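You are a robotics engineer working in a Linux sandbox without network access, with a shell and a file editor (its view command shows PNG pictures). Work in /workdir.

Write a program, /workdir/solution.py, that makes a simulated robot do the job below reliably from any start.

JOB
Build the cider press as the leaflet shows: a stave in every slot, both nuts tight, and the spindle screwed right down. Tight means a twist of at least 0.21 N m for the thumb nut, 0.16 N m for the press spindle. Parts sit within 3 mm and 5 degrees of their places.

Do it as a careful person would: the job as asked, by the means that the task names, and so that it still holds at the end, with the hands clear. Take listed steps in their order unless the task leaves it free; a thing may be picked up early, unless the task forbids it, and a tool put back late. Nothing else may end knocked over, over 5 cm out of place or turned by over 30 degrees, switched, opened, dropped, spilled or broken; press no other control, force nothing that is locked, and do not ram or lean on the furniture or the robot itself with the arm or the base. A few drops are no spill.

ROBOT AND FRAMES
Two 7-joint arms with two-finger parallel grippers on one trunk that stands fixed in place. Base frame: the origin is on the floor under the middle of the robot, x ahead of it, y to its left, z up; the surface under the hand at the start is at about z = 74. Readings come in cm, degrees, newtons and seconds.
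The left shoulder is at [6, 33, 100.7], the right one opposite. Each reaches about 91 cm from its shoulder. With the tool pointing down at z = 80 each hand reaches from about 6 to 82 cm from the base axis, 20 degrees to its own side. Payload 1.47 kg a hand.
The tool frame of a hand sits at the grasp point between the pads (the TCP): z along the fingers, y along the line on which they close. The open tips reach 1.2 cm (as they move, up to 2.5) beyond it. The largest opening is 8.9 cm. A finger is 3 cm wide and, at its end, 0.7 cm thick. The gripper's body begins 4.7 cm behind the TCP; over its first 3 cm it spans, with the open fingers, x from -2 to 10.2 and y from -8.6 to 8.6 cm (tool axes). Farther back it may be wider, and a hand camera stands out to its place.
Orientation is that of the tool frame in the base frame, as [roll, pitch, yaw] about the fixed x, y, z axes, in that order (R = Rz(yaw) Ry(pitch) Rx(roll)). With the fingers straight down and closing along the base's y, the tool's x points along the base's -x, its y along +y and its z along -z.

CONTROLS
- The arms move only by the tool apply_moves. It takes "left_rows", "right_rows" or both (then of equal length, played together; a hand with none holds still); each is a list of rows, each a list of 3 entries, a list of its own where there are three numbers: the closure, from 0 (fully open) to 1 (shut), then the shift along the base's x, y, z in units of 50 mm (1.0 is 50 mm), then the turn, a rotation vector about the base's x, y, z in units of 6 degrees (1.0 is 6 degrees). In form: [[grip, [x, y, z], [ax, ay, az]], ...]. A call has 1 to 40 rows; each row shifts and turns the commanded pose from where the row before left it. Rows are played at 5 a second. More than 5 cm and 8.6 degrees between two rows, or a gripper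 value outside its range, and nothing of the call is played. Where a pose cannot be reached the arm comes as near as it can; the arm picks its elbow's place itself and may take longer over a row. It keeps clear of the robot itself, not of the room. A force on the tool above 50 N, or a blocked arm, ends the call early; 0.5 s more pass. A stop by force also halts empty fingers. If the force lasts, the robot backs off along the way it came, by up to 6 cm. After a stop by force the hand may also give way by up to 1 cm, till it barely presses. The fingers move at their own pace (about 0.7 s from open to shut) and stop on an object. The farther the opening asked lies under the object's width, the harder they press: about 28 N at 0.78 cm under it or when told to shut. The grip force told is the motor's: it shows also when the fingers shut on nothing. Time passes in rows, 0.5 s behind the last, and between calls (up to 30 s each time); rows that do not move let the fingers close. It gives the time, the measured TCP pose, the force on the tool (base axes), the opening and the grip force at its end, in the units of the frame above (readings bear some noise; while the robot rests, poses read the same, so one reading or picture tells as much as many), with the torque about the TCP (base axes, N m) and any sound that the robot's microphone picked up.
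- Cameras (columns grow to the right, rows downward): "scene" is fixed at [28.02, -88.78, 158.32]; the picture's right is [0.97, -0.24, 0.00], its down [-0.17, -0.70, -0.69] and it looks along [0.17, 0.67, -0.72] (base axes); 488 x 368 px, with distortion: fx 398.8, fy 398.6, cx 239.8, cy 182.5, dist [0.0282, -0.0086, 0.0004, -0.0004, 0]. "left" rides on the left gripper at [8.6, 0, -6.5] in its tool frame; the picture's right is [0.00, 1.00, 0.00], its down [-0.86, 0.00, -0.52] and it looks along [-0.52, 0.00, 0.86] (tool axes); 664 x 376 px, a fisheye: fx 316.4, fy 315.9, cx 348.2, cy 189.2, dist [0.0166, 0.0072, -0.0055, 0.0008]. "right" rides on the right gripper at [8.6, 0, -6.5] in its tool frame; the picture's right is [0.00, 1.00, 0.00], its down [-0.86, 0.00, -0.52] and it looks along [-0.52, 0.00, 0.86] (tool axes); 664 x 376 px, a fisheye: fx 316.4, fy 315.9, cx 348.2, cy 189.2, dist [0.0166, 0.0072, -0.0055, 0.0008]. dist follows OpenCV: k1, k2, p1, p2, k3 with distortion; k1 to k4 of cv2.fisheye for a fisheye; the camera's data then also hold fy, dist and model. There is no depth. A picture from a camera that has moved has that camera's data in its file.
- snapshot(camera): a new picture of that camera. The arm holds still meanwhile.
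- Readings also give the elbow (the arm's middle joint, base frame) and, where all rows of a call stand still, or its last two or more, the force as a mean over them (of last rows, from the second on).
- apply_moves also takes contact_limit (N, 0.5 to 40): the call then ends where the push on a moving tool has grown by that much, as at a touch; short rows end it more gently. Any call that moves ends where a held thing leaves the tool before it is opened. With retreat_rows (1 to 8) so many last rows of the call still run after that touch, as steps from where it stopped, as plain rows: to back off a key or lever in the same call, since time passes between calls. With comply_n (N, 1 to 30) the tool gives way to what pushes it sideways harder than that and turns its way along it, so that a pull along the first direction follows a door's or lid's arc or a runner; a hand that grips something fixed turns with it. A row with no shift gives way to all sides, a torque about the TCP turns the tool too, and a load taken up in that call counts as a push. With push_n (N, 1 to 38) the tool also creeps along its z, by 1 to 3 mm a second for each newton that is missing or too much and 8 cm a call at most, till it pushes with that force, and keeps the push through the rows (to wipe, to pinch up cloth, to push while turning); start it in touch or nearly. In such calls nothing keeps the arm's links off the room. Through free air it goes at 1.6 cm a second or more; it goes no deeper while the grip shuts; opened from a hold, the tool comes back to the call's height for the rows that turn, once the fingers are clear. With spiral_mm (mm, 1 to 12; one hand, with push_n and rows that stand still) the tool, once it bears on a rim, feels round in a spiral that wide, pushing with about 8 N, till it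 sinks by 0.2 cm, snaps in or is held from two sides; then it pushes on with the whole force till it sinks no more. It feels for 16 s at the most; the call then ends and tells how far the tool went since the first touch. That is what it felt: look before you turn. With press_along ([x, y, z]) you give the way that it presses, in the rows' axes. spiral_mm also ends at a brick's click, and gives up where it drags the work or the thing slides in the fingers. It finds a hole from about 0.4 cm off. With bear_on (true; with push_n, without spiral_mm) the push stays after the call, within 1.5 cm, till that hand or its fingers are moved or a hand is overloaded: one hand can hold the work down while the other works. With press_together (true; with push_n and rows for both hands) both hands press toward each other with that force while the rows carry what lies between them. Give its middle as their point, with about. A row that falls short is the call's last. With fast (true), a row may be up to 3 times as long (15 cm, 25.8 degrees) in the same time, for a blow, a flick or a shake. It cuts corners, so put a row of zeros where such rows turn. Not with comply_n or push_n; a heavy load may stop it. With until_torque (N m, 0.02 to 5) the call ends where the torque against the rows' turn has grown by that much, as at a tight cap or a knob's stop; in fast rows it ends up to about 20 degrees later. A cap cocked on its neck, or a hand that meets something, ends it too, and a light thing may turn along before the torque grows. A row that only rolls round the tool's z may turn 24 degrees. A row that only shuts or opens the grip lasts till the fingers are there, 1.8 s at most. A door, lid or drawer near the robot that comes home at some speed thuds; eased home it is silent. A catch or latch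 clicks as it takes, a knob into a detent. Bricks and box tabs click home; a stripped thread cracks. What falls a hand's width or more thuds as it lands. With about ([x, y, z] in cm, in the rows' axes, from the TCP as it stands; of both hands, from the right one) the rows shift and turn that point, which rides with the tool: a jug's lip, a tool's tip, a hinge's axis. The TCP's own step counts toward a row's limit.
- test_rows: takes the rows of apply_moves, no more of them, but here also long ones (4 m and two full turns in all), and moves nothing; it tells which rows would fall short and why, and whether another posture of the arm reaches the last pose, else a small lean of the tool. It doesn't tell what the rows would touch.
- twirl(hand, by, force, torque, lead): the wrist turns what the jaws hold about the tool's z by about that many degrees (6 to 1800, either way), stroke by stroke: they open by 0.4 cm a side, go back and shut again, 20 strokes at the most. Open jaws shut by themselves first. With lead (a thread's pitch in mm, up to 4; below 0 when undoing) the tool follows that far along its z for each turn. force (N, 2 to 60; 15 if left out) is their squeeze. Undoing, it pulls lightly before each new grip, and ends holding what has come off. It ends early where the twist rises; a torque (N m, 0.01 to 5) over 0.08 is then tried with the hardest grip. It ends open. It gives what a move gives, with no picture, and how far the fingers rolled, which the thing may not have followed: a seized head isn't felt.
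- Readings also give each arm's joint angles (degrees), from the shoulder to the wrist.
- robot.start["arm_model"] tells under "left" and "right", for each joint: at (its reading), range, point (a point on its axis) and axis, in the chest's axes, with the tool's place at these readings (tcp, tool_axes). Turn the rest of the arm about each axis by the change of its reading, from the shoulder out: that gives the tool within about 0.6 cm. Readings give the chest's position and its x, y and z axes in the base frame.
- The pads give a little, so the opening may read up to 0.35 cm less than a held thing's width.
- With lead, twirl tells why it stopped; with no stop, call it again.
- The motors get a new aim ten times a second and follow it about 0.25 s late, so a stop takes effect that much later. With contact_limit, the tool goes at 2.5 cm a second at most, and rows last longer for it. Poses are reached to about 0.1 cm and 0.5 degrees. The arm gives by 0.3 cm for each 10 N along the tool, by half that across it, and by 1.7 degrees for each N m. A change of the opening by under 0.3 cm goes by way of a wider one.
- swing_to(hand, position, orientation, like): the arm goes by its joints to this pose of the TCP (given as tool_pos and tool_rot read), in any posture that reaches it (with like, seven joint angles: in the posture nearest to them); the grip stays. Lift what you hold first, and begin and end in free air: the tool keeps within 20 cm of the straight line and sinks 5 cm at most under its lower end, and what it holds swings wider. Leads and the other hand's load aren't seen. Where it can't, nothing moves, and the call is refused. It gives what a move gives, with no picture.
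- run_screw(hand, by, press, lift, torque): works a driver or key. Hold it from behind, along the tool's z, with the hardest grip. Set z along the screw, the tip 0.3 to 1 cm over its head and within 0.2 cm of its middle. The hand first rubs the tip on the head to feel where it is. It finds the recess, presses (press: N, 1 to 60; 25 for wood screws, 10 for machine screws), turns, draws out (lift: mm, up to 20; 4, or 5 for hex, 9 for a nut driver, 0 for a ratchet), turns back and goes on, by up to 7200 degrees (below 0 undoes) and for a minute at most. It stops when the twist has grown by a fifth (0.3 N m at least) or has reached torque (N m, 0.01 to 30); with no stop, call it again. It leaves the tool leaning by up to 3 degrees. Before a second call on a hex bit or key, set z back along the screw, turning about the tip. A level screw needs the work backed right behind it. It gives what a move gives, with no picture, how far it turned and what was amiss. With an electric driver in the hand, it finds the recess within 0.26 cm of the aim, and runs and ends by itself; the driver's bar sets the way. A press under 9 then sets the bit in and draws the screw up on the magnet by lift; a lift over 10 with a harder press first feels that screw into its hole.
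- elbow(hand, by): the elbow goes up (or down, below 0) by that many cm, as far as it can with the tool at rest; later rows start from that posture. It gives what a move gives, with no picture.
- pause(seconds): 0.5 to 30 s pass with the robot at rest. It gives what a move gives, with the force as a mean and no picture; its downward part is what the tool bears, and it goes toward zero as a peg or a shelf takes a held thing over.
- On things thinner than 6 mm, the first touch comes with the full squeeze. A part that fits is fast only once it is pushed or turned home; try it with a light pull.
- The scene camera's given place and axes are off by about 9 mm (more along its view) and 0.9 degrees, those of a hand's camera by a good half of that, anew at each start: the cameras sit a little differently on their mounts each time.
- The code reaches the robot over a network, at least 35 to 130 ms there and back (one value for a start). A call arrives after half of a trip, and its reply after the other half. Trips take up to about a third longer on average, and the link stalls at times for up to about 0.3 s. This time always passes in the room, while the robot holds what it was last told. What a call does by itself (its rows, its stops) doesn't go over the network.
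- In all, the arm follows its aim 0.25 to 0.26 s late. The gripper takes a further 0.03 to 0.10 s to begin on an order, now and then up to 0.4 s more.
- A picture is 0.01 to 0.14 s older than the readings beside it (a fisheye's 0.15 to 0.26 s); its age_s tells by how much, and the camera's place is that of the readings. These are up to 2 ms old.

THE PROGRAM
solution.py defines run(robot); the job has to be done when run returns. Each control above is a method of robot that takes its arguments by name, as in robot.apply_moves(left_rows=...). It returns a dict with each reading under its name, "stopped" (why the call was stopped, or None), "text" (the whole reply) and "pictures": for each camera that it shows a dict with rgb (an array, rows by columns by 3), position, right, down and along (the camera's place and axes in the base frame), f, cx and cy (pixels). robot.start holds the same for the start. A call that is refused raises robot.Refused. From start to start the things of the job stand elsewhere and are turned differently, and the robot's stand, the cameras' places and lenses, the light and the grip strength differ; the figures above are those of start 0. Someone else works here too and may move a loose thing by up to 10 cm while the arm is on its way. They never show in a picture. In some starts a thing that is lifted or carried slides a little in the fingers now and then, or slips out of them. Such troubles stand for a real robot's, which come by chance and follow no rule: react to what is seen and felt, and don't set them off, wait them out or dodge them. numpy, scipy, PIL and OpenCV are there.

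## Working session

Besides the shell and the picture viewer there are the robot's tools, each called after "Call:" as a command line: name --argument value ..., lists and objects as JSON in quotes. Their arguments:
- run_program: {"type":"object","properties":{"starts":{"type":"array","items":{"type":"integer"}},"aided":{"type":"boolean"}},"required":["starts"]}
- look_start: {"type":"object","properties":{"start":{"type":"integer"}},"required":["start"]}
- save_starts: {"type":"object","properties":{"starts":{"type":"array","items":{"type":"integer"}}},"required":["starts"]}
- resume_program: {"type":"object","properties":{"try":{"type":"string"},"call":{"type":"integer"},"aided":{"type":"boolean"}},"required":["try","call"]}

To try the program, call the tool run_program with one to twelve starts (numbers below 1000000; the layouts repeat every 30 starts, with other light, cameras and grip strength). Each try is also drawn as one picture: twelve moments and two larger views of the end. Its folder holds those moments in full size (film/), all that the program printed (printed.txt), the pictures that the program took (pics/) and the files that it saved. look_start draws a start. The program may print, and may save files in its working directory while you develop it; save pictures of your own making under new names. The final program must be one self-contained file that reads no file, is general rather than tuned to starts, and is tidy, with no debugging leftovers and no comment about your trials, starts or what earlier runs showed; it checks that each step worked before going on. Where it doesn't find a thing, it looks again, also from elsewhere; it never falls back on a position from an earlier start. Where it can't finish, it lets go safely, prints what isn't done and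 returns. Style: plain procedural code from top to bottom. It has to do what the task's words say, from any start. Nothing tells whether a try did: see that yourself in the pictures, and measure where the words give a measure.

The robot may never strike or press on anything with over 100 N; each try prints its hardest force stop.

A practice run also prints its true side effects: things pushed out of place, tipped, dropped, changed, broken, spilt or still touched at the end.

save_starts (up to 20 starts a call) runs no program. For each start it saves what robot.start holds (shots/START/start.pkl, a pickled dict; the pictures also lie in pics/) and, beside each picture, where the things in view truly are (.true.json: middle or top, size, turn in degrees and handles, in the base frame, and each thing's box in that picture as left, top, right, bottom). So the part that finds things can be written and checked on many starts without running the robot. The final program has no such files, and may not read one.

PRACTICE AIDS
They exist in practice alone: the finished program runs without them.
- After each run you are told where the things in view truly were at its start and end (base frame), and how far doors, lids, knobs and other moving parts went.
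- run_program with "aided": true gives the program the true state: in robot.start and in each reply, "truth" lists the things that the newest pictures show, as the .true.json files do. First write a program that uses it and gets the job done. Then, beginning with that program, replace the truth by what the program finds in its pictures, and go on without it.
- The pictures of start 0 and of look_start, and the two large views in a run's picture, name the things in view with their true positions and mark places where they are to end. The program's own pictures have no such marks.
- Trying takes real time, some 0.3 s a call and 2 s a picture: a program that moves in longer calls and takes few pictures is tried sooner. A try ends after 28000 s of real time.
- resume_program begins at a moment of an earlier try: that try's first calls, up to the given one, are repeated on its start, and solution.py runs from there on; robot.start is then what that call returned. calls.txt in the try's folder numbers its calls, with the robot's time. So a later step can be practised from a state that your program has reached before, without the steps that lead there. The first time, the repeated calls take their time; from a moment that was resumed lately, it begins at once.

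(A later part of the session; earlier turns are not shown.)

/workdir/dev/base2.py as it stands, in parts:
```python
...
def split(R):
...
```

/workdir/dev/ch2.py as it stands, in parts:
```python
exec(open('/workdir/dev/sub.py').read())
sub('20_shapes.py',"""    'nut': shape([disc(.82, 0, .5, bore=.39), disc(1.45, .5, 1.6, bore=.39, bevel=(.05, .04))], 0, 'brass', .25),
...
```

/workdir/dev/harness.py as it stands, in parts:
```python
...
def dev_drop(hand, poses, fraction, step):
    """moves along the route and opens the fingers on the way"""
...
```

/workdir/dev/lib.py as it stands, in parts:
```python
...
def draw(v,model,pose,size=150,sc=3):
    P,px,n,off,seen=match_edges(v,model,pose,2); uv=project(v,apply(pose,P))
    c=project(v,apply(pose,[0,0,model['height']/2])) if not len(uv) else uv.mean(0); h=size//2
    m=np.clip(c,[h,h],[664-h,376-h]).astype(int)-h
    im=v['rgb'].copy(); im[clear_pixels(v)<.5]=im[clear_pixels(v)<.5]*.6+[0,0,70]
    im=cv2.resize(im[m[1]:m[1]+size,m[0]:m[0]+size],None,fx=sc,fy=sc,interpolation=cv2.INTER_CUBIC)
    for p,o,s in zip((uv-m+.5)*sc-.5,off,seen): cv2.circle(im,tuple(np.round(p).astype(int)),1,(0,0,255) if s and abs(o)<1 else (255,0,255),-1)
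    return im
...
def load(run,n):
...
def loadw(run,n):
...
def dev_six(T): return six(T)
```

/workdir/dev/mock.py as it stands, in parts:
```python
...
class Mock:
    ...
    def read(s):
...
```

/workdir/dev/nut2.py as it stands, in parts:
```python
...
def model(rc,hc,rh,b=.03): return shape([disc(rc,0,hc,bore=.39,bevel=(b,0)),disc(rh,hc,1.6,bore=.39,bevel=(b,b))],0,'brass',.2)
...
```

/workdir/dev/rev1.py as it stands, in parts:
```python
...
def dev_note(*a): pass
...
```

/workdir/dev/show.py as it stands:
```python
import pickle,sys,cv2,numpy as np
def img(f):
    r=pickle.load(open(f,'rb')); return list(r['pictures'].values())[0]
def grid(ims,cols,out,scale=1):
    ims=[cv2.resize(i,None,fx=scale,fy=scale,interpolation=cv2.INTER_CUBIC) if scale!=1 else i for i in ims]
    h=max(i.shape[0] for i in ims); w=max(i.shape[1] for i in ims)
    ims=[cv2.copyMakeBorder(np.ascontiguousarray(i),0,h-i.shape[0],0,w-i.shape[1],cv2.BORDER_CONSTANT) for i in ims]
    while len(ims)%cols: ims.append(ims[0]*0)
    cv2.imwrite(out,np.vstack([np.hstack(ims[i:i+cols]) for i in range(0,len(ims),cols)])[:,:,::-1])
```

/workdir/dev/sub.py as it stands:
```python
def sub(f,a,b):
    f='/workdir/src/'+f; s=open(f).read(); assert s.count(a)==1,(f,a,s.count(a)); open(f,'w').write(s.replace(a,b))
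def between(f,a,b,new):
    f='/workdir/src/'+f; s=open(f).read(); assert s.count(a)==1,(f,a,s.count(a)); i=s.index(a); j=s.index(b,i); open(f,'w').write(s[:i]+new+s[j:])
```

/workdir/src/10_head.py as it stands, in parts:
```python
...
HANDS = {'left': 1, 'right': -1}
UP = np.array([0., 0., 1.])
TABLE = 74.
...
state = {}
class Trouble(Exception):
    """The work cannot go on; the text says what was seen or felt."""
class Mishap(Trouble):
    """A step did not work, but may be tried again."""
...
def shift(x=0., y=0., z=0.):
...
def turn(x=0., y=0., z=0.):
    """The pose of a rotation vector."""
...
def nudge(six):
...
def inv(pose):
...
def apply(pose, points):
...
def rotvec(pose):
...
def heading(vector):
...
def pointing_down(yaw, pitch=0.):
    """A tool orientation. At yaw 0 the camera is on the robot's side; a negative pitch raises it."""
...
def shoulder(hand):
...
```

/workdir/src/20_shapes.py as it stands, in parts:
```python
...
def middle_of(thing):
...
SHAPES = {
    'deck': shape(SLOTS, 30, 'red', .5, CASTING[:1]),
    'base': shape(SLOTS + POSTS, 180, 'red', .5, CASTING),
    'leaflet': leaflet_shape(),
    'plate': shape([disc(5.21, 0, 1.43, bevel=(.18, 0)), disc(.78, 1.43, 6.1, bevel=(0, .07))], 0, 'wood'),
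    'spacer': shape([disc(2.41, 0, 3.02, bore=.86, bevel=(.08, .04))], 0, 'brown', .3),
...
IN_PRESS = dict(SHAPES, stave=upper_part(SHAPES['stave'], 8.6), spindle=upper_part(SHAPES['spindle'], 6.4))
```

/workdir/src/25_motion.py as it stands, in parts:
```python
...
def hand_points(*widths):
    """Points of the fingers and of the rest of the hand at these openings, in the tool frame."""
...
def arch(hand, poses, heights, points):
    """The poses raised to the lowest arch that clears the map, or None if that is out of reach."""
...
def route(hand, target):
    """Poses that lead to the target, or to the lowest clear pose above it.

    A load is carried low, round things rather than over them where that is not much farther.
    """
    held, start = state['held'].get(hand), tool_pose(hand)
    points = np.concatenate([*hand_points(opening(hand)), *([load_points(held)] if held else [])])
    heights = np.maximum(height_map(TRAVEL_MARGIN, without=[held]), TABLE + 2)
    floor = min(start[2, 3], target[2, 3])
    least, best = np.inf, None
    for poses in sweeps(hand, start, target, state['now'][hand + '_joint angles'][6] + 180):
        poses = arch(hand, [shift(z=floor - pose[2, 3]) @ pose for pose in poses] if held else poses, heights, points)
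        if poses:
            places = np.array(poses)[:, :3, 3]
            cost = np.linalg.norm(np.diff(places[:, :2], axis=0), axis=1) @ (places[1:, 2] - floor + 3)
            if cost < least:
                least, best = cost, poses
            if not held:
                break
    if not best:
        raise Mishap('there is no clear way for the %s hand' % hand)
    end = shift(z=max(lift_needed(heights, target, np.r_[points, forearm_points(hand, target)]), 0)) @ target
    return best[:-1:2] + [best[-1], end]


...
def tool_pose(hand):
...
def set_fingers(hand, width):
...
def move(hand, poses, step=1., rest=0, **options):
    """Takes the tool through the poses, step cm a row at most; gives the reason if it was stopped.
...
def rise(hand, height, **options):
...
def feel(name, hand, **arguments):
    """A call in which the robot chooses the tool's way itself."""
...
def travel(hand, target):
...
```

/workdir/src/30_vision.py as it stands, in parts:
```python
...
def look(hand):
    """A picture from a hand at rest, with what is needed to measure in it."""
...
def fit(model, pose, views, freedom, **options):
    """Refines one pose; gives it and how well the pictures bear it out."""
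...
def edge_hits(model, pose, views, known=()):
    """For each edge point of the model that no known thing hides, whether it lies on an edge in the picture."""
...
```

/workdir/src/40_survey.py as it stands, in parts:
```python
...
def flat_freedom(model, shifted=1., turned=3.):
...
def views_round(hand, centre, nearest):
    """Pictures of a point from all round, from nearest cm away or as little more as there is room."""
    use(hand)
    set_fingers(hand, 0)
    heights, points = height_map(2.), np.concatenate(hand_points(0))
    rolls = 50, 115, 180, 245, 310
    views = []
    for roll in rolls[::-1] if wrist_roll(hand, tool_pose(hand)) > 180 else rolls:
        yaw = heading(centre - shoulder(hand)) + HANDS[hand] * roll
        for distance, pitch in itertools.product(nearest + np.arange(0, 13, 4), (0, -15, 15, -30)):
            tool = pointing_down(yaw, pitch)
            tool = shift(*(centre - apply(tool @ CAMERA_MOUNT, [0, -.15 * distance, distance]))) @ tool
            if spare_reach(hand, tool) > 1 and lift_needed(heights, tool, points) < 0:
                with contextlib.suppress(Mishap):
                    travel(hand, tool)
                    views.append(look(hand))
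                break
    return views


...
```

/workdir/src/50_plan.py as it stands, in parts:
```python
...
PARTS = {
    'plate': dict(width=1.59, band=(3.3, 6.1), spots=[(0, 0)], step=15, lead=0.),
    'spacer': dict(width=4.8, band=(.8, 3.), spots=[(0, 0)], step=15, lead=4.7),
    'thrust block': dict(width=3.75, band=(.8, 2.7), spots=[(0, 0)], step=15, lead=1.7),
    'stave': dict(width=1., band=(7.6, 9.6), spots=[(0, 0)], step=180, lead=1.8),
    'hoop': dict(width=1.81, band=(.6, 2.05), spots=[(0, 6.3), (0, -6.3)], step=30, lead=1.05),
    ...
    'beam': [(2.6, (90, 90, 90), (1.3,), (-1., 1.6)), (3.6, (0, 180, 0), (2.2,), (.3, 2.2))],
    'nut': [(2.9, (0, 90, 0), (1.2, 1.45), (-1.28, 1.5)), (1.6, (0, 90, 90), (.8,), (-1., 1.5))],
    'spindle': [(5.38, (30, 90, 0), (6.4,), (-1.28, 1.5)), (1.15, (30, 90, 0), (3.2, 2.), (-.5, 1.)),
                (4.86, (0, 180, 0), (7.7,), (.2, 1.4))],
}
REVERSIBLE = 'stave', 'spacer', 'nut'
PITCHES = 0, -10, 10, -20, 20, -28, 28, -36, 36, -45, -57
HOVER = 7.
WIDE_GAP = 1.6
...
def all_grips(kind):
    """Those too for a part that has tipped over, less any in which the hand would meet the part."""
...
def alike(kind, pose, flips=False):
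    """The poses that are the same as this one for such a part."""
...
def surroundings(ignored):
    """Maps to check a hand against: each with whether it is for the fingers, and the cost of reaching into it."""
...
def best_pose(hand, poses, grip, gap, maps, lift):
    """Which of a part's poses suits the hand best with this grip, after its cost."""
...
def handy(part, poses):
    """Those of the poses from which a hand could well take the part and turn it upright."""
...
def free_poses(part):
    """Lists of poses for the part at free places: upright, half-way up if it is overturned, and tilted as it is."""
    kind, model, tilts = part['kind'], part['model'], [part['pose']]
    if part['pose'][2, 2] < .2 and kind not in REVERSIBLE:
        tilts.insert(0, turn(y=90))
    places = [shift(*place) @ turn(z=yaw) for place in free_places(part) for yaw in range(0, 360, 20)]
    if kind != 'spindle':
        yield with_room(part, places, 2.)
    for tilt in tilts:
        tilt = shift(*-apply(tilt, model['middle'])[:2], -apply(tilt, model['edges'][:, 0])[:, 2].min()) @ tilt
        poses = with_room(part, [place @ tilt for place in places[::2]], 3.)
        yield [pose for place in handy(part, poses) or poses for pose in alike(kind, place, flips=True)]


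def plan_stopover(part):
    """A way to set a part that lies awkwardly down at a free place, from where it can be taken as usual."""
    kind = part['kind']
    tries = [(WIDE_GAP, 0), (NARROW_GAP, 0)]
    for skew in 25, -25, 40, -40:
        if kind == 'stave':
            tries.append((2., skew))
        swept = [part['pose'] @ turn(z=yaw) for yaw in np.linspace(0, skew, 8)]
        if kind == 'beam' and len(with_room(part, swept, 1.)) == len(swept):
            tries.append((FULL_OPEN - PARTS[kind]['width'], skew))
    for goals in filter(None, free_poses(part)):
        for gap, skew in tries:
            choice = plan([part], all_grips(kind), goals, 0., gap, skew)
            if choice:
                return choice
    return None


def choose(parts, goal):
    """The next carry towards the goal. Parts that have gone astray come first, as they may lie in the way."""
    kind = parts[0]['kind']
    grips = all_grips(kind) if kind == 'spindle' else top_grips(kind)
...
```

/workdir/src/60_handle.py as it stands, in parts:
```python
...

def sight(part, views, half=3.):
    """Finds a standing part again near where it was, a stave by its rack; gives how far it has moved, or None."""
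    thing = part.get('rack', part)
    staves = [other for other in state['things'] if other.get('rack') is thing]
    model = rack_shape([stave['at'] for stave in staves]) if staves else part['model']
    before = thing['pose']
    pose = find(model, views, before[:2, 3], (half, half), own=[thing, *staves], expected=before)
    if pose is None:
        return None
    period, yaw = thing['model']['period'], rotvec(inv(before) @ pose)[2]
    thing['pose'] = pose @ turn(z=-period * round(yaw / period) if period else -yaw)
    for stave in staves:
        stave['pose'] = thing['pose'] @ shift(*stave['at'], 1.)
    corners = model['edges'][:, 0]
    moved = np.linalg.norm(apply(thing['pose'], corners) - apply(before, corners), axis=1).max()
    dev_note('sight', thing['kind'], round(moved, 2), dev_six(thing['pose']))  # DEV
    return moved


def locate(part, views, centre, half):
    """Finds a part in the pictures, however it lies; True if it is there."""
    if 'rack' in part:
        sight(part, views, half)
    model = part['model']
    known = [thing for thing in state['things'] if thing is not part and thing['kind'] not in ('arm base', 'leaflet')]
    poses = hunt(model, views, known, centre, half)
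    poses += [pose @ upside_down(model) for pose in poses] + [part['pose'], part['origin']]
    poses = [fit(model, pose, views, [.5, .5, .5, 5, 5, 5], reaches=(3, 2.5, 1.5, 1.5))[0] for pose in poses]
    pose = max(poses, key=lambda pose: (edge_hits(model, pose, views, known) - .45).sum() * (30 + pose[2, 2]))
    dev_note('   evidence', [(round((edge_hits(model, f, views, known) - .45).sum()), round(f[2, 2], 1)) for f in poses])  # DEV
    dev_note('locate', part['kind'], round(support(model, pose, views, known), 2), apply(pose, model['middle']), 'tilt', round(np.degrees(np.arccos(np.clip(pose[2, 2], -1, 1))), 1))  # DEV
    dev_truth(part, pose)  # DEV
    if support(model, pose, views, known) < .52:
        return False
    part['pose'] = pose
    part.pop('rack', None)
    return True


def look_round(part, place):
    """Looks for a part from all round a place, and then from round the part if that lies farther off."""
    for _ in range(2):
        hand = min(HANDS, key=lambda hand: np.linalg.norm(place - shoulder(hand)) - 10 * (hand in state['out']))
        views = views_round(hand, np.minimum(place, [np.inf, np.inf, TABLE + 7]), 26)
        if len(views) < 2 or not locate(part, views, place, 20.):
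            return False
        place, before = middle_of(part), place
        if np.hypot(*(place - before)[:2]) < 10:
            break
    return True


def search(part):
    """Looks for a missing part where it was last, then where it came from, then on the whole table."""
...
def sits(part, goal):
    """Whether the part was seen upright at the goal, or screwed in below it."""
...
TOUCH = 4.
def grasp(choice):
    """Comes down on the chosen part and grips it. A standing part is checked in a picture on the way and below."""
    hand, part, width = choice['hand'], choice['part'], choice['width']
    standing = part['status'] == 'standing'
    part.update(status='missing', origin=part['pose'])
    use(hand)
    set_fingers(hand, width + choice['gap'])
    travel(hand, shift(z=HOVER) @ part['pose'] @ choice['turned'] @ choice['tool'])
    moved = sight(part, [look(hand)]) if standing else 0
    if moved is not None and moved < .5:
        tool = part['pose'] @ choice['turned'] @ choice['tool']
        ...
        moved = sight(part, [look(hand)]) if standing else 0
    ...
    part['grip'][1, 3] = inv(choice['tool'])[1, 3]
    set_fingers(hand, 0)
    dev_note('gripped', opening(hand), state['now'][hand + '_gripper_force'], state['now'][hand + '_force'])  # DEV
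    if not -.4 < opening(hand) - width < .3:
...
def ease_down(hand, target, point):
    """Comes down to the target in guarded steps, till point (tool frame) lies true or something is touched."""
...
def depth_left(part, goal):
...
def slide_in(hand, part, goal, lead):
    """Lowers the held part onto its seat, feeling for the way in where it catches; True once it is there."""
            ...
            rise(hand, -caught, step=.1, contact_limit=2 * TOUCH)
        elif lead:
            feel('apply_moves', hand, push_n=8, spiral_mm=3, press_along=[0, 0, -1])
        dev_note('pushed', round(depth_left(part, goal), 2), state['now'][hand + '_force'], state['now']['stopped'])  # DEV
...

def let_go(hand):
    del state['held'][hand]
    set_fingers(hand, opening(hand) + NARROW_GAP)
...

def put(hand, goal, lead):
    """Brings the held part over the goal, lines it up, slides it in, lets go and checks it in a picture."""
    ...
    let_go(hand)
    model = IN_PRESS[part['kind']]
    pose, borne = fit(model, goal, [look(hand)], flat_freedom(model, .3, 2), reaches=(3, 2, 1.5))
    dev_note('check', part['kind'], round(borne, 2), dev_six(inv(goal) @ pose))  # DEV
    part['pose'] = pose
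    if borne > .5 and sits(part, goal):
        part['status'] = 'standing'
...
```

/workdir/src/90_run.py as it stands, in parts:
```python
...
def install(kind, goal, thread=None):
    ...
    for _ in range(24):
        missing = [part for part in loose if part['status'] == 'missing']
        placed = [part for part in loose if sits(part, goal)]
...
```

```bash
cd /workdir && cp -r src /workdir/dev/src_028 && cat > dev/ch3.py <<'E'
exec(open('/workdir/dev/sub.py').read())
# nut grips
sub('50_plan.py',"""    'nut': [(2.9, (0, 90, 0), (1.2, 1.45), (-1.28, 1.5)), (1.6, (0, 90, 90), (.8,), (-1., 1.5))],
""","""    'nut': [(2.9, (0, 90, 0), (1.2, 1.45), (-1.15, 1.5)), (1.6, (0, 90, 90), (.8,), (-1., 1.5)),
            (2.9, (0, 180, 0), (1.6,), (.3, 1.3))],
""")
sub('50_plan.py',"REVERSIBLE = 'stave', 'spacer', 'nut'","REVERSIBLE = 'stave', 'spacer'")
sub('50_plan.py',"""            return choice
    raise Trouble('no hand can bring the %s to its place' % kind)
""","""            return choice
    others = [thing for thing in state['things'] if thing['status'] == 'astray' and thing['kind'] != kind]
    choice = next(filter(None, map(plan_stopover, others)), None)
    if not choice:
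        raise Trouble('no hand can bring the %s to its place' % kind)
    return choice
""")
# views
sub('40_survey.py',"""        for distance, pitch in itertools.product(nearest + np.arange(0, 13, 4), (0, -15, 15, -30)):
            tool = pointing_down(yaw, pitch)
""","""        for lean, distance, pitch in itertools.product((0, 20, 40), nearest + np.arange(0, 13, 4), (0, -15, 15, -30)):
            tool = turn(*lean * turn(z=outward)[:3, :3] @ [0, -1, 0]) @ pointing_down(yaw, pitch)
""")
sub('40_survey.py',"""        yaw = heading(centre - shoulder(hand)) + HANDS[hand] * roll
""","""        yaw = outward + HANDS[hand] * roll
""")
sub('40_survey.py',"""    rolls = 50, 115, 180, 245, 310
""","""    outward, rolls = heading(centre - shoulder(hand)), (50, 115, 180, 245, 310)
""")
# route
sub('25_motion.py',"""        poses = arch(hand, [shift(z=floor - pose[2, 3]) @ pose for pose in poses] if held else poses, heights, points)
""","""        if held:
            poses = arch(hand, [shift(z=floor - pose[2, 3]) @ pose for pose in poses], heights, points)
        else:
            poses = arch(hand, poses, heights + 2, points) or arch(hand, poses, heights, points)
""")
# sight / locate / look_round
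sub('60_handle.py',"""def sight(part, views, half=3.):
    \"\"\"Finds a standing part again near where it was, a stave by its rack; gives how far it has moved, or None.\"\"\"
""","""def sight(part, views, half=3., least=0.):
    \"\"\"Finds a standing part again near where it was, a stave by its rack; gives how far it has moved, or None.

    A move of less than least is taken for an error of measuring.
    \"\"\"
""")
between('60_handle.py',"    thing['pose'] = pose @ turn(z=-period","    return moved\n","""    pose = pose @ turn(z=-period * round(yaw / period) if period else -yaw)
    corners = model['edges'][:, 0]
    moved = np.linalg.norm(apply(pose, corners) - apply(before, corners), axis=1).max()
    dev_note('sight', thing['kind'], round(moved, 2), dev_six(pose))  # DEV
    if moved >= least:
        thing['pose'] = pose
        for stave in staves:
            stave['pose'] = pose @ shift(*stave['at'], 1.)
""")
sub('60_handle.py',"""def locate(part, views, centre, half):
""","""def known_besides(part):
    return [thing for thing in state['things'] if thing is not part and thing['kind'] not in ('arm base', 'leaflet')]


def locate(part, views, centre, half):
""")
sub('60_handle.py',"""    model = part['model']
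    known = [thing for thing in state['things'] if thing is not part and thing['kind'] not in ('arm base', 'leaflet')]
""","""    model, known = part['model'], known_besides(part)
""")
sub('60_handle.py',"""    part['pose'] = pose
    part.pop('rack', None)
    return True
""","""    part['pose'] = shift(z=max(TABLE - apply(pose, model['edges'][:, 0])[:, 2].min(), 0)) @ pose
    part.pop('rack', None)
    return True


def review(views, place):
    \"\"\"Loose parts near the place count as missing if the pictures do not show them where they were.\"\"\"
    for part in state['things']:
        if (part['kind'] in PARTS and part['status'] in ('standing', 'astray') and 'rack' not in part
                and np.hypot(*(middle_of(part) - place)[:2]) < 15):
            hits = edge_hits(part['model'], part['pose'], views, known_besides(part))
            dev_note('review', part['kind'], round(len(hits) / len(part['model']['edges']), 1), round(hits.mean(), 2))  # DEV
            if len(hits) > len(part['model']['edges']) and hits.mean() < .3:
                part.update(status='missing', origin=part['pose'])
""")
sub('60_handle.py',"""        place, before = middle_of(part), place
""","""        review(views, place)
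        place, before = middle_of(part), place
""")
# grasp
between('60_handle.py',"""        moved = sight(part, [look(hand)]) if standing else 0
    if moved is None or""","    set_fingers(hand, 0)\n","""        moved = sight(part, [look(hand)], least=.5) if standing else 0
    if moved is None or moved >= .5:
        part['status'] = 'missing' if moved is None else 'standing'
        raise Mishap('the %s is not where it was' % part['kind'])
    # The pads centre the part and set it square, so only errors in their own plane remain.
    error = inv(tool_pose(hand)) @ tool
    dev_note('grip error', dev_six(error))  # DEV
    part['grip'] = nudge(np.r_[error[:3, 3], rotvec(error)] * [1, 0, 1, 0, 1, 0]) @ inv(choice['tool'])
""")
sub('60_handle.py',"""    part.pop('rack', None)
    state['held'][hand] = part
""","""    if standing and part['kind'] == 'hoop':
        # Pads that shut on its wall swing it a little.
        pose = fit(part['model'], part['pose'], [look(hand)], flat_freedom(part['model']))[0]
        before = part['grip']  # DEV
        part['grip'] = shift(*(inv(tool_pose(hand)) @ pose - part['grip'])[:3, 3]) @ part['grip']
        dev_note('swung', (part['grip'] - before)[:3, 3])  # DEV
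    part.pop('rack', None)
    state['held'][hand] = part
""")
# slide_in
sub('60_handle.py',"""        elif lead:
            feel(""","""        elif lead and part['kind'] in ('beam', 'nut', 'spindle'):
            feel(""")
between('60_handle.py',"def put(hand, goal, lead):","    let_go(hand)\n    model","""def insert(hand, goal, lead):
    \"\"\"Brings the held part over the goal, lines it up and slides it in.\"\"\"
    part = state['held'][hand]
    travel(hand, shift(z=lead + 1.5) @ goal @ inv(part['grip']))
    for aside in 0, .15, -.15, .3, -.3:
        ease_down(hand, shift(z=lead + .7) @ goal @ shift(aside) @ inv(part['grip']), part['grip'][:3, 3])
        if slide_in(hand, part, goal, lead):
            return
        rise(hand, lead + 1.2 - depth_left(part, goal), step=.5, rest=3)
    raise Mishap('the %s does not go into its place' % part['kind'])


def put(hand, goal, lead):
    \"\"\"Puts the held part at the goal, lets go and checks it in a picture.\"\"\"
    part = state['held'][hand]
    way = (goal - part['pose'])[:3, 3]
    if part['kind'] == 'hoop' and (np.abs(way) < [.6, .6, .15]).all():
        # It is on the staves already, and lifting it might draw one of them out.
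        move(hand, [shift(*way[:2]) @ tool_pose(hand)], step=.1, rest=3, contact_limit=TOUCH)
    else:
        insert(hand, goal, lead)
""")
sub('90_run.py',"missing = [part for part in loose if part['status'] == 'missing']","missing = [thing for thing in state['things'] if thing['status'] == 'missing']")
E
python3 dev/ch3.py && sed -n '/^def grasp/,/^def ease_down/p' src/60_handle.py && cat dev/t3.py && grep -n "check hoop" -B2 runs/028_start153/log.txt
```

```text
def grasp(choice):
    """Comes down on the chosen part and grips it. A standing part is checked in a picture on the way and below."""
    hand, part, width = choice['hand'], choice['part'], choice['width']
    standing = part['status'] == 'standing'
    part.update(status='missing', origin=part['pose'])
    use(hand)
    set_fingers(hand, width + choice['gap'])
    travel(hand, shift(z=HOVER) @ part['pose'] @ choice['turned'] @ choice['tool'])
    moved = sight(part, [look(hand)]) if standing else 0
    if moved is not None and moved < .5:
        tool = part['pose'] @ choice['turned'] @ choice['tool']
        if (move(hand, [shift(z=1.) @ tool], step=.5, contact_limit=TOUCH)
                or move(hand, [tool], step=.3, rest=3, contact_limit=TOUCH)):
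            raise Mishap('the fingers touched something on their way down to the %s' % part['kind'])
        moved = sight(part, [look(hand)], least=.5) if standing else 0
    if moved is None or moved >= .5:
        part['status'] = 'missing' if moved is None else 'standing'
        raise Mishap('the %s is not where it was' % part['kind'])
    # The pads centre the part and set it square, so only errors in their own plane remain.
    error = inv(tool_pose(hand)) @ tool
    dev_note('grip error', dev_six(error))  # DEV
    part['grip'] = nudge(np.r_[error[:3, 3], rotvec(error)] * [1, 0, 1, 0, 1, 0]) @ inv(choice['tool'])
    set_fingers(hand, 0)
    dev_note('gripped', opening(hand), state['now'][hand + '_gripper_force'], state['now'][hand + '_force'])  # DEV
    if not -.4 < opening(hand) - width < .3:
        set_fingers(hand, width + choice['gap'])
        raise Mishap('the fingers did not close on the %s as expected' % part['kind'])
    if standing and part['kind'] == 'hoop':
        # Pads that shut on its wall swing it a little.
        pose = fit(part['model'], part['pose'], [look(hand)], flat_freedom(part['model']))[0]
        before = part['grip']  # DEV
        part['grip'] = shift(*(inv(tool_pose(hand)) @ pose - part['grip'])[:3, 3]) @ part['grip']
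        dev_note('swung', (part['grip'] - before)[:3, 3])  # DEV
    part.pop('rack', None)
    state['held'][hand] = part


def ease_down(hand, target, point):
exec(open('/workdir/dev/lib.py').read())
set_world(pickle.load(open('runs/024_start101/world.pkl','rb'))); state['out']={'left'}
b=state['base']['pose']
G={'plate':shift(z=DECK),'spacer':shift(z=6.2),'thrust block':shift(z=9.2),'hoop':shift(z=11.55),'beam':turn(z=90)@shift(z=15),'nut':shift(0,POST,18),'spindle':shift(z=14.2),'stave':shift(6,0,3)@turn(z=90)}
rng=np.random.default_rng(int(sys.argv[1]))
for kind,rots in (('beam',[turn(x=180),turn(x=90)]),('thrust block',[turn(x=180),turn(x=142),turn(x=90)]),('spindle',[turn(x=180),turn(x=-71)]),('nut',[turn(x=90)]),('spacer',[turn(x=90)])):
    print(kind,len(all_grips(kind)))
    part=[t for t in state['things'] if t['kind']==kind][0]; keep=part['pose']
    for R in rots*2:
        for k in range(500):
            p=turn(z=rng.uniform(0,360))@R@shift(*-part['model']['middle']); p=shift(rng.uniform(40,75),rng.uniform(-40,45),TABLE-apply(p,part['model']['edges'][:,0])[:,2].min())@p
            if with_room(part,[p],.7): break
        part.update(pose=p,status='astray'); out=[]; t0=time.time(); st=middle_of(part)
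        for k in range(5):
            try: c=choose([part],b@G[kind])
            except Trouble as e: out.append('NONE'); break
            out.append('%s w%.1f %s->tilt%d'%(c['hand'][0],c['width'],[round(np.degrees(np.arccos(np.clip(-(p@c['tool'])[2,2],-1,1)))) for p in (part['pose']@c['turned'],c['goal'])],np.degrees(np.arccos(np.clip(c['goal'][2,2],-1,1)))))
            part['pose']=c['goal']
            if sits(part,b@G[kind]): out.append('IN'); break
        print('  ',st,round(angle_of(R)),' | '.join(out),'%.0fs'%(time.time()-t0))
    part.update(pose=keep,status='standing')
import resource; print('peak MB',resource.getrusage(resource.RUSAGE_SELF).ru_maxrss/1024)
416-[412 848s] slide -0.04 [0.6, -0.2, -1.6] [0.11, -0.05, 0.0]
417-[415 851s] picture 66
418:[415 851s] check hoop 0.7 [-0.2   0.07  0.    0.    0.   -0.  ]
```

```bash
cd /workdir && cat > dev/hoop1.py <<'E'
exec(open('/workdir/dev/lib.py').read())
import re
def dev_note(*a): pass
for run in ['028_start153','028_start154','028_start162','028_start163','028_start172','028_start166']:
    L=open('/workdir/runs/%s/log.txt'%run).read().splitlines()
    for l in L:
        m=re.search(r'picture (\d+)',l)
        if m: pic=int(m.group(1))
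        if 'check hoop' in l:
            v=loadw(run,pic); g=state['base']['pose']@shift(z=11.55); M=SHAPES['hoop']
            print(run,pic,[(lambda r:((r[0]-g)[:2,3],round(r[1],2)))(fit(M,g,[v],flat_freedom(M,.3,2),reaches=R)) for R in ((3,2,1.5),(6,4,2.5,1.5),(8,6,4,2.5,1.5,1.5))])
E
python3 dev/hoop1.py; sed -e "s/for kind,rots in .*/for kind,rots in (('nut',[turn(x=90),turn(x=180),turn(x=90),turn(x=180)]),):/" dev/t3.py > dev/t4.py; python3 dev/t4.py 1
```

```text
028_start153 66 [(array([ 0.13, -0.17]), 0.68), (array([ 0.22, -0.21]), 0.82), (array([ 0.23, -0.22]), 0.86)]
028_start154 66 [(array([ 0.11, -0.04]), 0.76), (array([ 0.11, -0.06]), 0.78), (array([ 0.11, -0.06]), 0.78)]
028_start162 71 [(array([0.15, 0.05]), 0.71), (array([0.16, 0.08]), 0.71), (array([0.17, 0.08]), 0.7)]
028_start163 66 [(array([-0.04, -0.11]), 0.78), (array([-0.03, -0.12]), 0.83), (array([-0.03, -0.12]), 0.83)]
028_start172 85 [(array([ 0.06, -0.22]), 0.63), (array([ 0.09, -0.28]), 0.82), (array([ 0.08, -0.28]), 0.83)]
028_start172 91 [(array([-0.01, -0.16]), 0.78), (array([-0.01, -0.17]), 0.78), (array([-0.01, -0.17]), 0.78)]
028_start166 88 [(array([0.07, 0.  ]), 0.74), (array([0.07, 0.  ]), 0.74), (array([ 0.07, -0.  ]), 0.72)]
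nut 88
   [ 67.6  -14.23  75.41] 90 r w1.6 [12, 3]->tilt89 | l w2.9 [33, 57]->tilt0 | IN 7s
   [44.69 -5.74 74.55] 180 l w2.9 [10, 10]->tilt180 | l w2.9 [0, 0]->tilt180 | l w2.9 [0, 0]->tilt180 | l w2.9 [0, 0]->tilt180 | l w2.9 [0, 0]->tilt180 52s
   [49.18 23.78 75.41] 90 l w2.9 [28, 62]->tilt0 | l w2.9 [0, 0]->tilt0 | IN 2s
   [49.1  31.39 74.55] 180 l w2.9 [10, 10]->tilt179 | l w2.9 [0, 0]->tilt179 | l w2.9 [0, 0]->tilt179 | l w2.9 [0, 0]->tilt179 | l w2.9 [0, 0]->tilt179 61s
   [68.69 18.08 75.41] 90 l w1.6 [0, 0]->tilt89 | l w2.9 [33, 57]->tilt0 | IN 6s
   [70.68  0.11 74.55] 180 l w2.9 [10, 10]->tilt180 | l w2.9 [0, 0]->tilt180 | l w2.9 [0, 0]->tilt180 | l w2.9 [0, 0]->tilt180 | l w2.9 [0, 0]->tilt180 64s
   [40.25 14.89 75.41] 90 l w1.6 [2, 13]->tilt89 | r w2.9 [33, 57]->tilt0 | IN 9s
   [ 69.24 -16.04  74.55] 180 r w2.9 [10, 10]->tilt180 | l w2.9 [10, 10]->tilt180 | l w2.9 [0, 0]->tilt180 | l w2.9 [0, 0]->tilt180 | l w2.9 [0, 0]->tilt180 98s
peak MB 211.2890625
```

```bash
cd /workdir && python3 - <<'E'
exec(open('/workdir/dev/sub.py').read())
sub('50_plan.py',"(2.9, (0, 180, 0), (1.6,), (.3, 1.3))]","(2.9, (0, 180, 0), (1.6,), (.2, 1.85))]")
E
(python3 dev/t4.py 1 > /tmp/t4.txt 2>&1 &) ; cat > dev/chk1.py <<'E'
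exec(open('/workdir/dev/lib.py').read())
import re,collections
def dev_note(*a): pass
S=collections.defaultdict(list)
for run in ['028_start153','028_start154','028_start162','028_start163','028_start172','028_start166','028_start158']:
    L=open('/workdir/runs/%s/log.txt'%run).read().splitlines()
    for l in L:
        m=re.search(r'picture (\d+)',l)
        if m: pic=int(m.group(1))
        if ' PLAN ' in l: g=nudge([float(x) for x in l.split('[')[-1].strip(']').split()]); kind=l.split('PLAN ')[1].split(' right')[0].split(' left')[0]
        if '] check' in l and g[2,3]>76:
            v=load(run,pic); M=IN_PRESS[kind]
            r=[fit(M,g,[v],flat_freedom(M,.3,2),reaches=R) for R in ((3,2,1.5),(6,4,2.5,1.5))]
            S[kind].append([np.hypot(*(r[0][0]-g)[:2,3]),r[0][1],np.hypot(*(r[1][0]-g)[:2,3]),r[1][1]])
for k,v in S.items(): v=np.array(v); print(k,len(v),'mean',v.mean(0),'max',v.max(0),'min',v.min(0))
E
python3 dev/chk1.py; sleep 20; cat /tmp/t4.txt
```

```text
plate 7 mean [0.06 0.8  0.06 0.81] max [0.11 0.92 0.11 0.92] min [0.02 0.62 0.02 0.64]
spacer 7 mean [0.1  0.73 0.11 0.73] max [0.15 0.83 0.16 0.83] min [0.05 0.59 0.03 0.62]
thrust block 7 mean [0.08 0.82 0.08 0.81] max [0.13 0.87 0.13 0.87] min [0.05 0.75 0.04 0.75]
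stave 84 mean [0.07 0.8  0.09 0.79] max [0.19 1.   0.26 1.  ] min [0.02 0.47 0.01 0.47]
hoop 8 mean [0.15 0.77 0.17 0.79] max [0.28 0.82 0.32 0.86] min [0.05 0.69 0.05 0.74]
beam 7 mean [0.06 0.91 0.06 0.91] max [0.13 0.93 0.13 0.93] min [0.01 0.87 0.01 0.87]
nut 14 mean [0.04 0.79 0.05 0.77] max [0.05 0.89 0.11 0.88] min [0.02 0.65 0.02 0.65]
spindle 7 mean [0.08 0.79 0.09 0.8 ] max [0.13 0.96 0.13 0.96] min [0.01 0.6  0.01 0.6 ]
```

```bash
cd /workdir && python3 - <<'E'
exec(open('/workdir/dev/sub.py').read())
sub('60_handle.py',"""    model = IN_PRESS[part['kind']]
    pose, borne = fit(model, goal, [look(hand)], flat_freedom(model, .3, 2), reaches=(3, 2, 1.5))
""","""    model, reaches = IN_PRESS[part['kind']], (6, 4, 2.5, 1.5) if part['kind'] == 'hoop' else (3, 2, 1.5)
    pose, borne = fit(model, goal, [look(hand)], flat_freedom(model, .3, 2), reaches=reaches)
""")
E
cat /tmp/t4.txt; cat > dev/chk2.py <<'E'
exec(open('/workdir/dev/lib.py').read())
import re,collections
def dev_note(*a): pass
S=[];worst=[]
for run in [d.split('/')[-1] for d in sorted(glob.glob('/workdir/runs/028*'))]:
    L=open('/workdir/runs/%s/log.txt'%run).read().splitlines()
    for l in L:
        m=re.search(r'picture (\d+)',l)
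        if m: pic=int(m.group(1))
        if ' PLAN ' in l: g=nudge([float(x) for x in l.split('[')[-1].strip(']').split()]); kind=l.split('PLAN ')[1].split(' right')[0].split(' left')[0]
        if '] check stave' in l and g[2,3]>76:
            v=load(run,pic); M=IN_PRESS[kind]
            r=[fit(M,p,[v],flat_freedom(M,.3,2),reaches=(3,2,1.5)) for p in (g,shift(z=-1.5)@g,shift(z=-.6)@g,g@shift(0,2.5))]
            S.append([x[1]*(np.hypot(*(x[0]-p)[:2,3])<.25) for x,p in zip(r,(g,g,g,g@shift(0,2.5)))]); worst.append((r[0][1],run,pic,r[0][0]))
S=np.array(S); print(len(S)); print(np.percentile(S,[0,1,3,10,50,90,97,100],axis=0))
worst.sort(key=lambda w:w[0]); ims=[]
for s,run,pic,p in worst[:6]:
    print(s,run,pic); v=load(run,pic); ims.append(draw(v,IN_PRESS['stave'],p,130,3))
grid(ims,3,'/tmp/w.png')
E
sed -i "s/apply(pose,\[0,0,model\['height'\]\/2\])/apply(pose,model['middle'])/" dev/lib.py; python3 dev/chk2.py
```

```text
142
[[0.   0.   0.   0.  ]
 [0.   0.   0.   0.  ]
 [0.   0.   0.   0.  ]
 [0.48 0.29 0.01 0.  ]
 [0.78 0.53 0.53 0.17]
 [0.91 0.69 0.66 0.37]
 [0.97 0.75 0.77 0.48]
 [1.   0.86 0.84 0.56]]
0.0 028_start164 84
0.0 028_start164 92
0.0 028_start164 110
0.0 028_start164 118
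0.0 028_start164 126
0.0 028_start164 134
```

View /tmp/w.png

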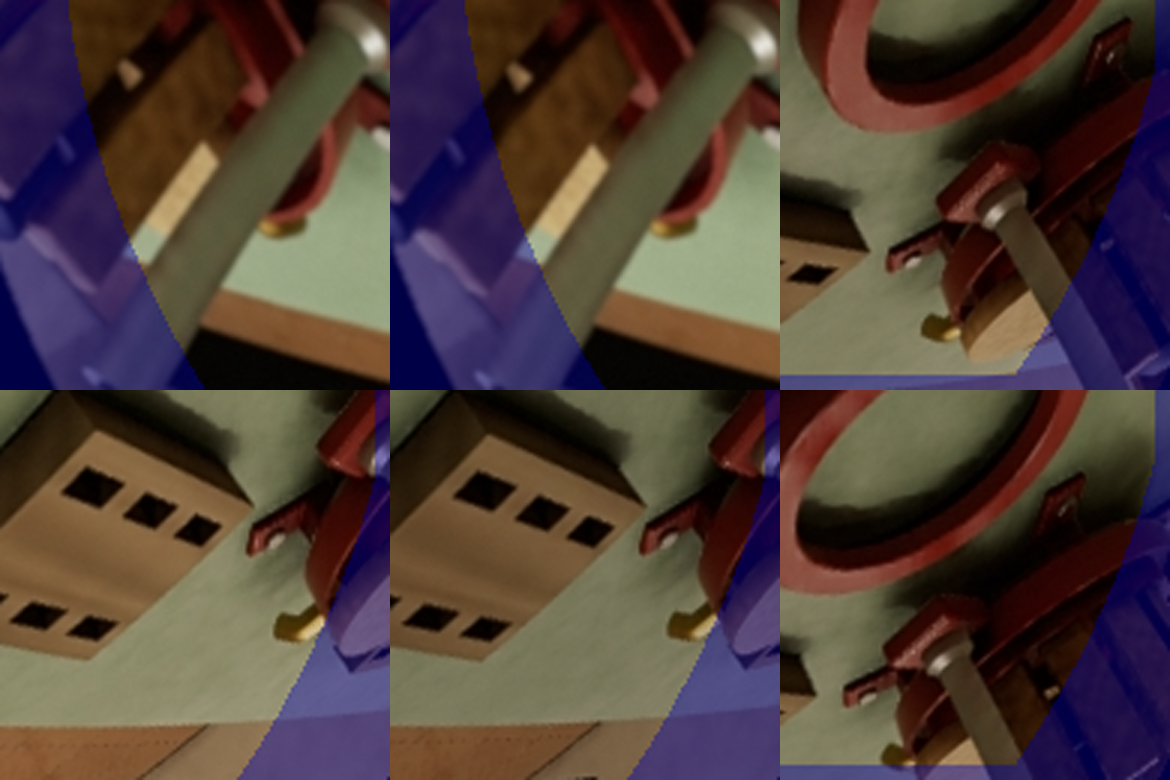

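```bash
cd /workdir && sed -i "s/glob.glob('\/workdir\/runs\/028\*'))\]/glob.glob('\/workdir\/runs\/028*')) if '164' not in d]/" dev/chk2.py && python3 dev/chk2.py; cat /tmp/t4.txt
```

```text
120
[[0.47 0.   0.   0.  ]
 [0.53 0.32 0.   0.  ]
 [0.55 0.38 0.3  0.  ]
 [0.69 0.44 0.41 0.  ]
 [0.81 0.56 0.56 0.2 ]
 [0.91 0.72 0.69 0.41]
 [0.97 0.77 0.78 0.52]
 [1.   0.86 0.84 0.56]]
0.46875 028_start162 36
0.53125 028_start158 41
0.53125 028_start166 82
0.53125 028_start166 85
0.5625 028_start162 33
0.5714285714285714 028_start154 48
```

View /tmp/w.png

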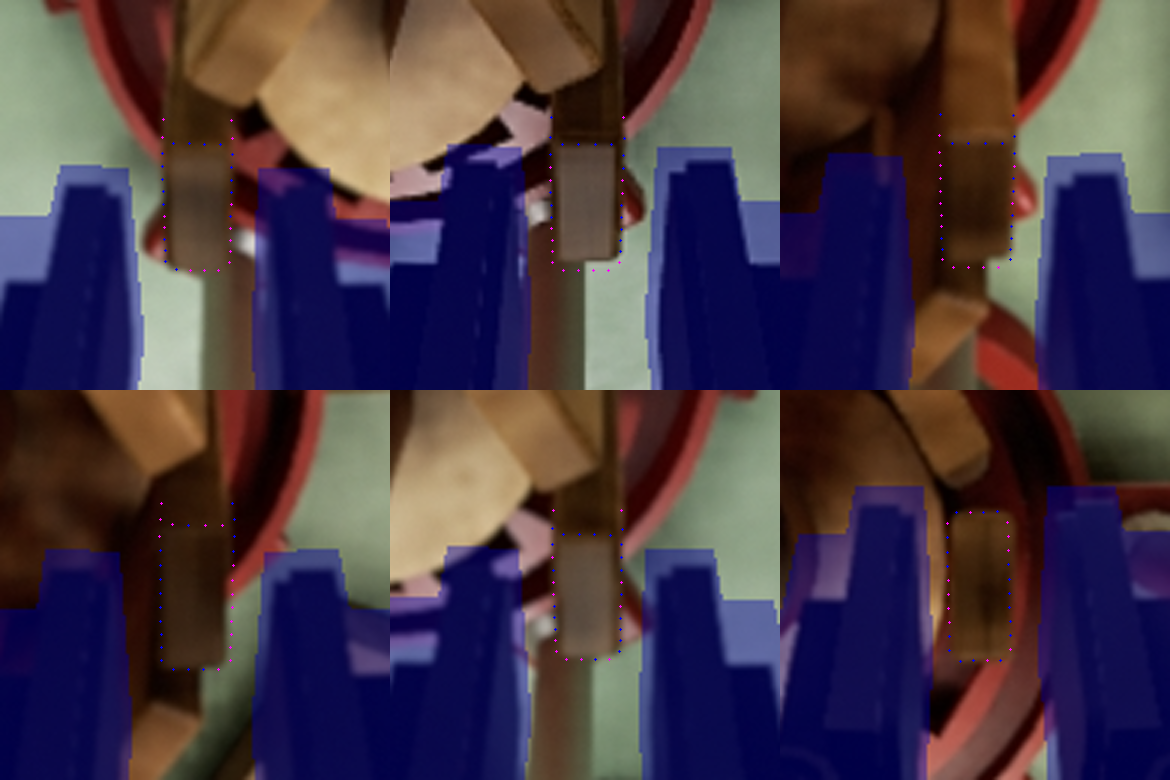

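```bash
cd /workdir && python3 - <<'E'
exec(open('/workdir/dev/sub.py').read())
sub('60_handle.py',"    if borne > .5 and sits(part, goal):","    if borne > .4 and sits(part, goal):")
E
sleep 45; cat /tmp/t4.txt; ps aux | grep t4.py | head -2
```

```text
agent     8999  0.0  0.0   4320  2600 ?        S    02:56   0:00 grep t4.py
```

```bash
cd /workdir && cat > dev/drop3.py <<'E'
_travel, _install, _locate = travel, install, locate
_log = []
def travel(hand, target):
    part = state['held'].get(hand)
    if part and not part.get('dropped'):
        part['dropped'] = True
        if _rng.random() < CHANCE.get(part['kind'], CHANCE['*']):
            dev_drop(hand, route(hand, target), _rng.uniform(*SPAN), 2.7)
            set_fingers(hand, 0)
    _travel(hand, target)
def install(kind, goal, thread=None):
    if kind in SKIP: return dict(pose=goal)
    try:
        return _install(kind, goal, thread if SCREW else None)
    except Trouble as e:
        dev_note('GAVE UP', e); print('GAVE UP', e)
        for t in state['things']:
            if t['status'] in ('missing', 'astray'): t['status'] = 'installed'
        return dict(pose=goal)
_run = run
def run(robot):
    global _rng
    _rng = np.random.default_rng(int(abs(sum(robot.start['left_joint angles']) * 10 + sum(robot.start['right_force']) * 1000)))
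    _run(robot)
def dev_side_view(): pass
SKIP = (); SCREW = True; SPAN = (.05, .9)
E
sleep 30; cat /tmp/t4.txt
```

```text
(no output)
```

```bash
cd /workdir && sleep 60; cat /tmp/t4.txt; ps aux | grep t4.py | head -1
```

```text
nut 88
   [ 67.6  -14.23  75.41] 90 r w1.6 [12, 3]->tilt89 | l w2.9 [33, 57]->tilt0 | IN 9s
   [44.69 -5.74 74.55] 180 l w2.9 [10, 10]->tilt180 | l w2.9 [0, 0]->tilt180 | l w2.9 [0, 0]->tilt180 | l w2.9 [0, 0]->tilt180 | l w2.9 [0, 0]->tilt180 84s
   [49.18 23.78 75.41] 90 l w2.9 [28, 62]->tilt0 | l w2.9 [0, 0]->tilt0 | IN 3s
   [49.1  31.39 74.55] 180 l w2.9 [10, 10]->tilt179 | l w2.9 [0, 0]->tilt179 | l w2.9 [0, 0]->tilt179 | l w2.9 [0, 0]->tilt179 | l w2.9 [0, 0]->tilt179 91s
   [68.69 18.08 75.41] 90 l w1.6 [0, 0]->tilt89 | l w2.9 [33, 57]->tilt0 | IN 7s
   [70.68  0.11 74.55] 180 r w2.9 [57, 33]->tilt89 | r w2.9 [33, 57]->tilt0 | IN 5s
   [40.25 14.89 75.41] 90 l w1.6 [2, 13]->tilt89 | r w2.9 [33, 57]->tilt0 | IN 6s
   [ 69.24 -16.04  74.55] 180 r w2.9 [10, 10]->tilt180 | r w2.9 [57, 33]->tilt89 | r w2.9 [33, 57]->tilt0 | IN 17s
peak MB 211.31640625
agent     9035  0.0  0.0   4320  2584 ?        S    02:58   0:00 grep t4.py
```

```bash
cd /workdir && python3 - <<'E'
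exec(open('/workdir/dev/sub.py').read())
between('50_plan.py','def handy(part, poses):','\n\ndef free_poses','''def handy(part, poses):
    """Those of the poses from which a hand could well turn the part upright, or half-way up if it is overturned."""
    kind, maps = part['kind'], surroundings([part])
    half_way = [grip for grip in all_grips(kind) if .5 < grip[1][2, 2] < .6]
    upright = [grip for grip in all_grips(kind)
               if grip[1][2, 2] < -.5 and apply(grip[1], hand_points(grip[0])[1])[:, 2].min() > .6]
    return [pose for pose in poses if any(
        best_pose(hand, alike(kind, pose, flips=True), grip, WIDE_GAP, maps, HOVER)[0] < 5
        for hand in HANDS for grip in (upright if pose[2, 2] > -.45 else half_way))]
''')
E
(python3 -u dev/t4.py 1 > /tmp/t4.txt 2>&1 &); timeout 400 python3 -u dev/t3.py 2; cat /tmp/t4.txt
```

```text
beam 51
   [73.86 18.06 75.49] 180 r w3.6 [36, 54]->tilt89 | r w3.6 [33, 57]->tilt0 | IN 2s
   [70.96 17.78 75.8 ] 90 l w2.6 [45, 45]->tilt89 | r w3.6 [62, 28]->tilt0 | IN 2s
   [57.64 39.67 75.49] 180 l w3.6 [28, 62]->tilt89 | r w3.6 [62, 28]->tilt0 | IN 1s
   [ 55.61 -12.94  75.8 ] 90 l w2.6 [0, 0]->tilt89 | l w2.6 [36, 54]->tilt89 | l w3.6 [62, 28]->tilt0 | IN 3s
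thrust block 88
   [ 40.24 -27.42  75.33] 180 r w3.8 [57, 36]->tilt89 | r w3.8 [54, 36]->tilt0 | IN 6s
   [49.99 37.32 76.18] 142 l w3.8 [33, 28]->tilt89 | r w3.8 [33, 57]->tilt0 | IN 4s
   [ 66.97 -34.56  75.83] 90 r w3.2 [15, 0]->tilt89 | l w3.8 [54, 36]->tilt0 | IN 5s
   [74.18 12.24 75.33] 180 l w3.8 [57, 33]->tilt89 | r w3.8 [54, 36]->tilt0 | IN 5s
   [74.11 11.44 76.18] 142 l w3.8 [27, 36]->tilt89 | r w3.8 [33, 57]->tilt0 | IN 4s
   [ 50.12 -31.03  75.83] 90 r w3.8 [33, 57]->tilt0 | IN 0s
spindle 83
   [71.74 17.03 74.61] 180 l w1.1 [33, 33]->tilt180 | l w1.1 [33, 33]->tilt180 | l w1.1 [33, 33]->tilt180 | l w1.1 [33, 33]->tilt180 | l w1.1 [33, 33]->tilt180 18s
   [ 64.41 -32.61  76.75] 71 r w5.4 [38, 33]->tilt0 | IN 0s
   [ 49.37 -17.95  74.61] 180 r w1.1 [33, 33]->tilt180 | r w4.9 [28, 62]->tilt89 | r w4.9 [33, 57]->tilt0 | IN 6s
   [57.26 37.67 76.75] 71 l w5.4 [17, 54]->tilt0 | IN 0s
nut 88
   [ 70.88 -30.5   75.41] 90 r w1.6 [13, 2]->tilt89 | r w2.9 [33, 57]->tilt0 | IN 5s
   [ 48.31 -33.54  75.41] 90 l w2.9 [33, 57]->tilt0 | IN 0s
spacer 77
   [41.48 19.47 76.37] 90 r w4.8 [36, 57]->tilt0 | IN 0s
   [ 49.28 -39.    76.37] 90 r w4.8 [33, 57]->tilt0 | IN 0s
peak MB 222.46484375
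nut 88
   [ 67.6  -14.23  75.41] 90 r w1.6 [12, 3]->tilt89 | l w2.9 [33, 57]->tilt0 | IN 5s
```

```bash
cd /workdir && python3 - <<'E'
exec(open('/workdir/dev/sub.py').read())
sub('50_plan.py',"""        yield [pose for place in handy(part, poses) or poses for pose in alike(kind, place, flips=True)]
""","""        for chosen in handy(part, poses), poses:
            yield [pose for place in chosen for pose in alike(kind, place, flips=True)]
""")
E
cat /tmp/t4.txt; pkill -f t4.py; sed -e "s/for kind,rots in .*/for kind,rots in (('spindle',[turn(x=180)]*5),):/" dev/t3.py > dev/t5.py; (python3 -u dev/t4.py 1 > /tmp/t4.txt 2>&1 &); timeout 300 python3 -u dev/t5.py 2; cat /tmp/t4.txt
```

```text
nut 88
   [ 67.6  -14.23  75.41] 90 r w1.6 [12, 3]->tilt89 | l w2.9 [33, 57]->tilt0 | IN 5s
   [44.69 -5.74 74.55] 180 l w2.9 [10, 10]->tilt180 | l w2.9 [0, 0]->tilt180 | l w2.9 [0, 0]->tilt180 | l w2.9 [0, 0]->tilt180 | l w2.9 [0, 0]->tilt180 72s
   [49.18 23.78 75.41] 90 l w2.9 [28, 62]->tilt0 | l w2.9 [0, 0]->tilt0 | IN 2s
spindle 83
   [50.45 29.21 74.61] 180 l w4.9 [28, 62]->tilt89 | l w4.9 [33, 33]->tilt89 | l w4.9 [33, 33]->tilt89 | l w4.9 [33, 33]->tilt89 | l w4.9 [33, 33]->tilt89 7s
   [73.86 18.06 74.61] 180 l w4.9 [57, 33]->tilt89 | l w4.9 [33, 33]->tilt89 | l w4.9 [33, 33]->tilt89 | l w4.9 [33, 33]->tilt89 | l w4.9 [33, 33]->tilt89 6s
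   [ 46.55 -10.59  74.61] 180 r w1.1 [33, 33]->tilt179 | r w4.9 [57, 33]->tilt89 | r w4.9 [33, 57]->tilt0 | IN 8s
   [72.35  0.03 74.61] 180 l w4.9 [28, 28]->tilt180 | l w1.1 [33, 33]->tilt180 | r w4.9 [57, 33]->tilt89 | r w4.9 [33, 33]->tilt89 | r w4.9 [33, 33]->tilt89 17s
   [70.96 17.78 74.61] 180 l w4.9 [28, 62]->tilt89 | l w4.9 [33, 33]->tilt89 | l w4.9 [33, 33]->tilt89 | l w4.9 [33, 33]->tilt89 | l w4.9 [33, 33]->tilt89 6s
   [62.56 -5.44 74.61] 180 r w4.9 [28, 62]->tilt89 | r w4.9 [33, 57]->tilt0 | IN 1s
   [71.23 12.17 74.61] 180 l w4.9 [57, 33]->tilt89 | l w4.9 [33, 33]->tilt89 | l w4.9 [33, 33]->tilt89 | l w4.9 [33, 33]->tilt89 | l w4.9 [33, 33]->tilt89 6s
   [41.35 19.67 74.61] 180 r w4.9 [57, 33]->tilt89 | r w4.9 [33, 33]->tilt89 | r w4.9 [33, 33]->tilt89 | r w4.9 [33, 33]->tilt89 | r w4.9 [33, 33]->tilt89 7s
   [74.08 10.33 74.61] 180 l w1.1 [33, 33]->tilt180 | l w4.9 [28, 62]->tilt89 | l w4.9 [33, 33]->tilt89 | l w4.9 [33, 33]->tilt89 | l w4.9 [33, 33]->tilt89 11s
   [ 50.38 -39.17  74.61] 180 r w4.9 [57, 33]->tilt89 | r w4.9 [33, 57]->tilt0 | IN 2s
peak MB 211.6171875
nut 88
   [ 67.6  -14.23  75.41] 90 r w1.6 [12, 3]->tilt89 | l w2.9 [33, 57]->tilt0 | IN 6s
   [44.69 -5.74 74.55] 180 l w2.9 [10, 10]->tilt180 | l w2.9 [57, 33]->tilt89 | l w2.9 [28, 62]->tilt0 | l w2.9 [0, 0]->tilt0 | IN 31s
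   [49.18 23.78 75.41] 90 l w2.9 [28, 62]->tilt0 | l w2.9 [0, 0]->tilt0 | IN 2s
   [49.1  31.39 74.55] 180 l w2.9 [57, 33]->tilt89 | l w2.9 [28, 62]->tilt0 | l w2.9 [0, 0]->tilt0 | IN 10s
   [68.69 18.08 75.41] 90 l w1.6 [0, 0]->tilt89 | l w2.9 [33, 57]->tilt0 | IN 6s
   [70.68  0.11 74.55] 180 r w2.9 [57, 33]->tilt89 | r w2.9 [33, 57]->tilt0 | IN 8s
```

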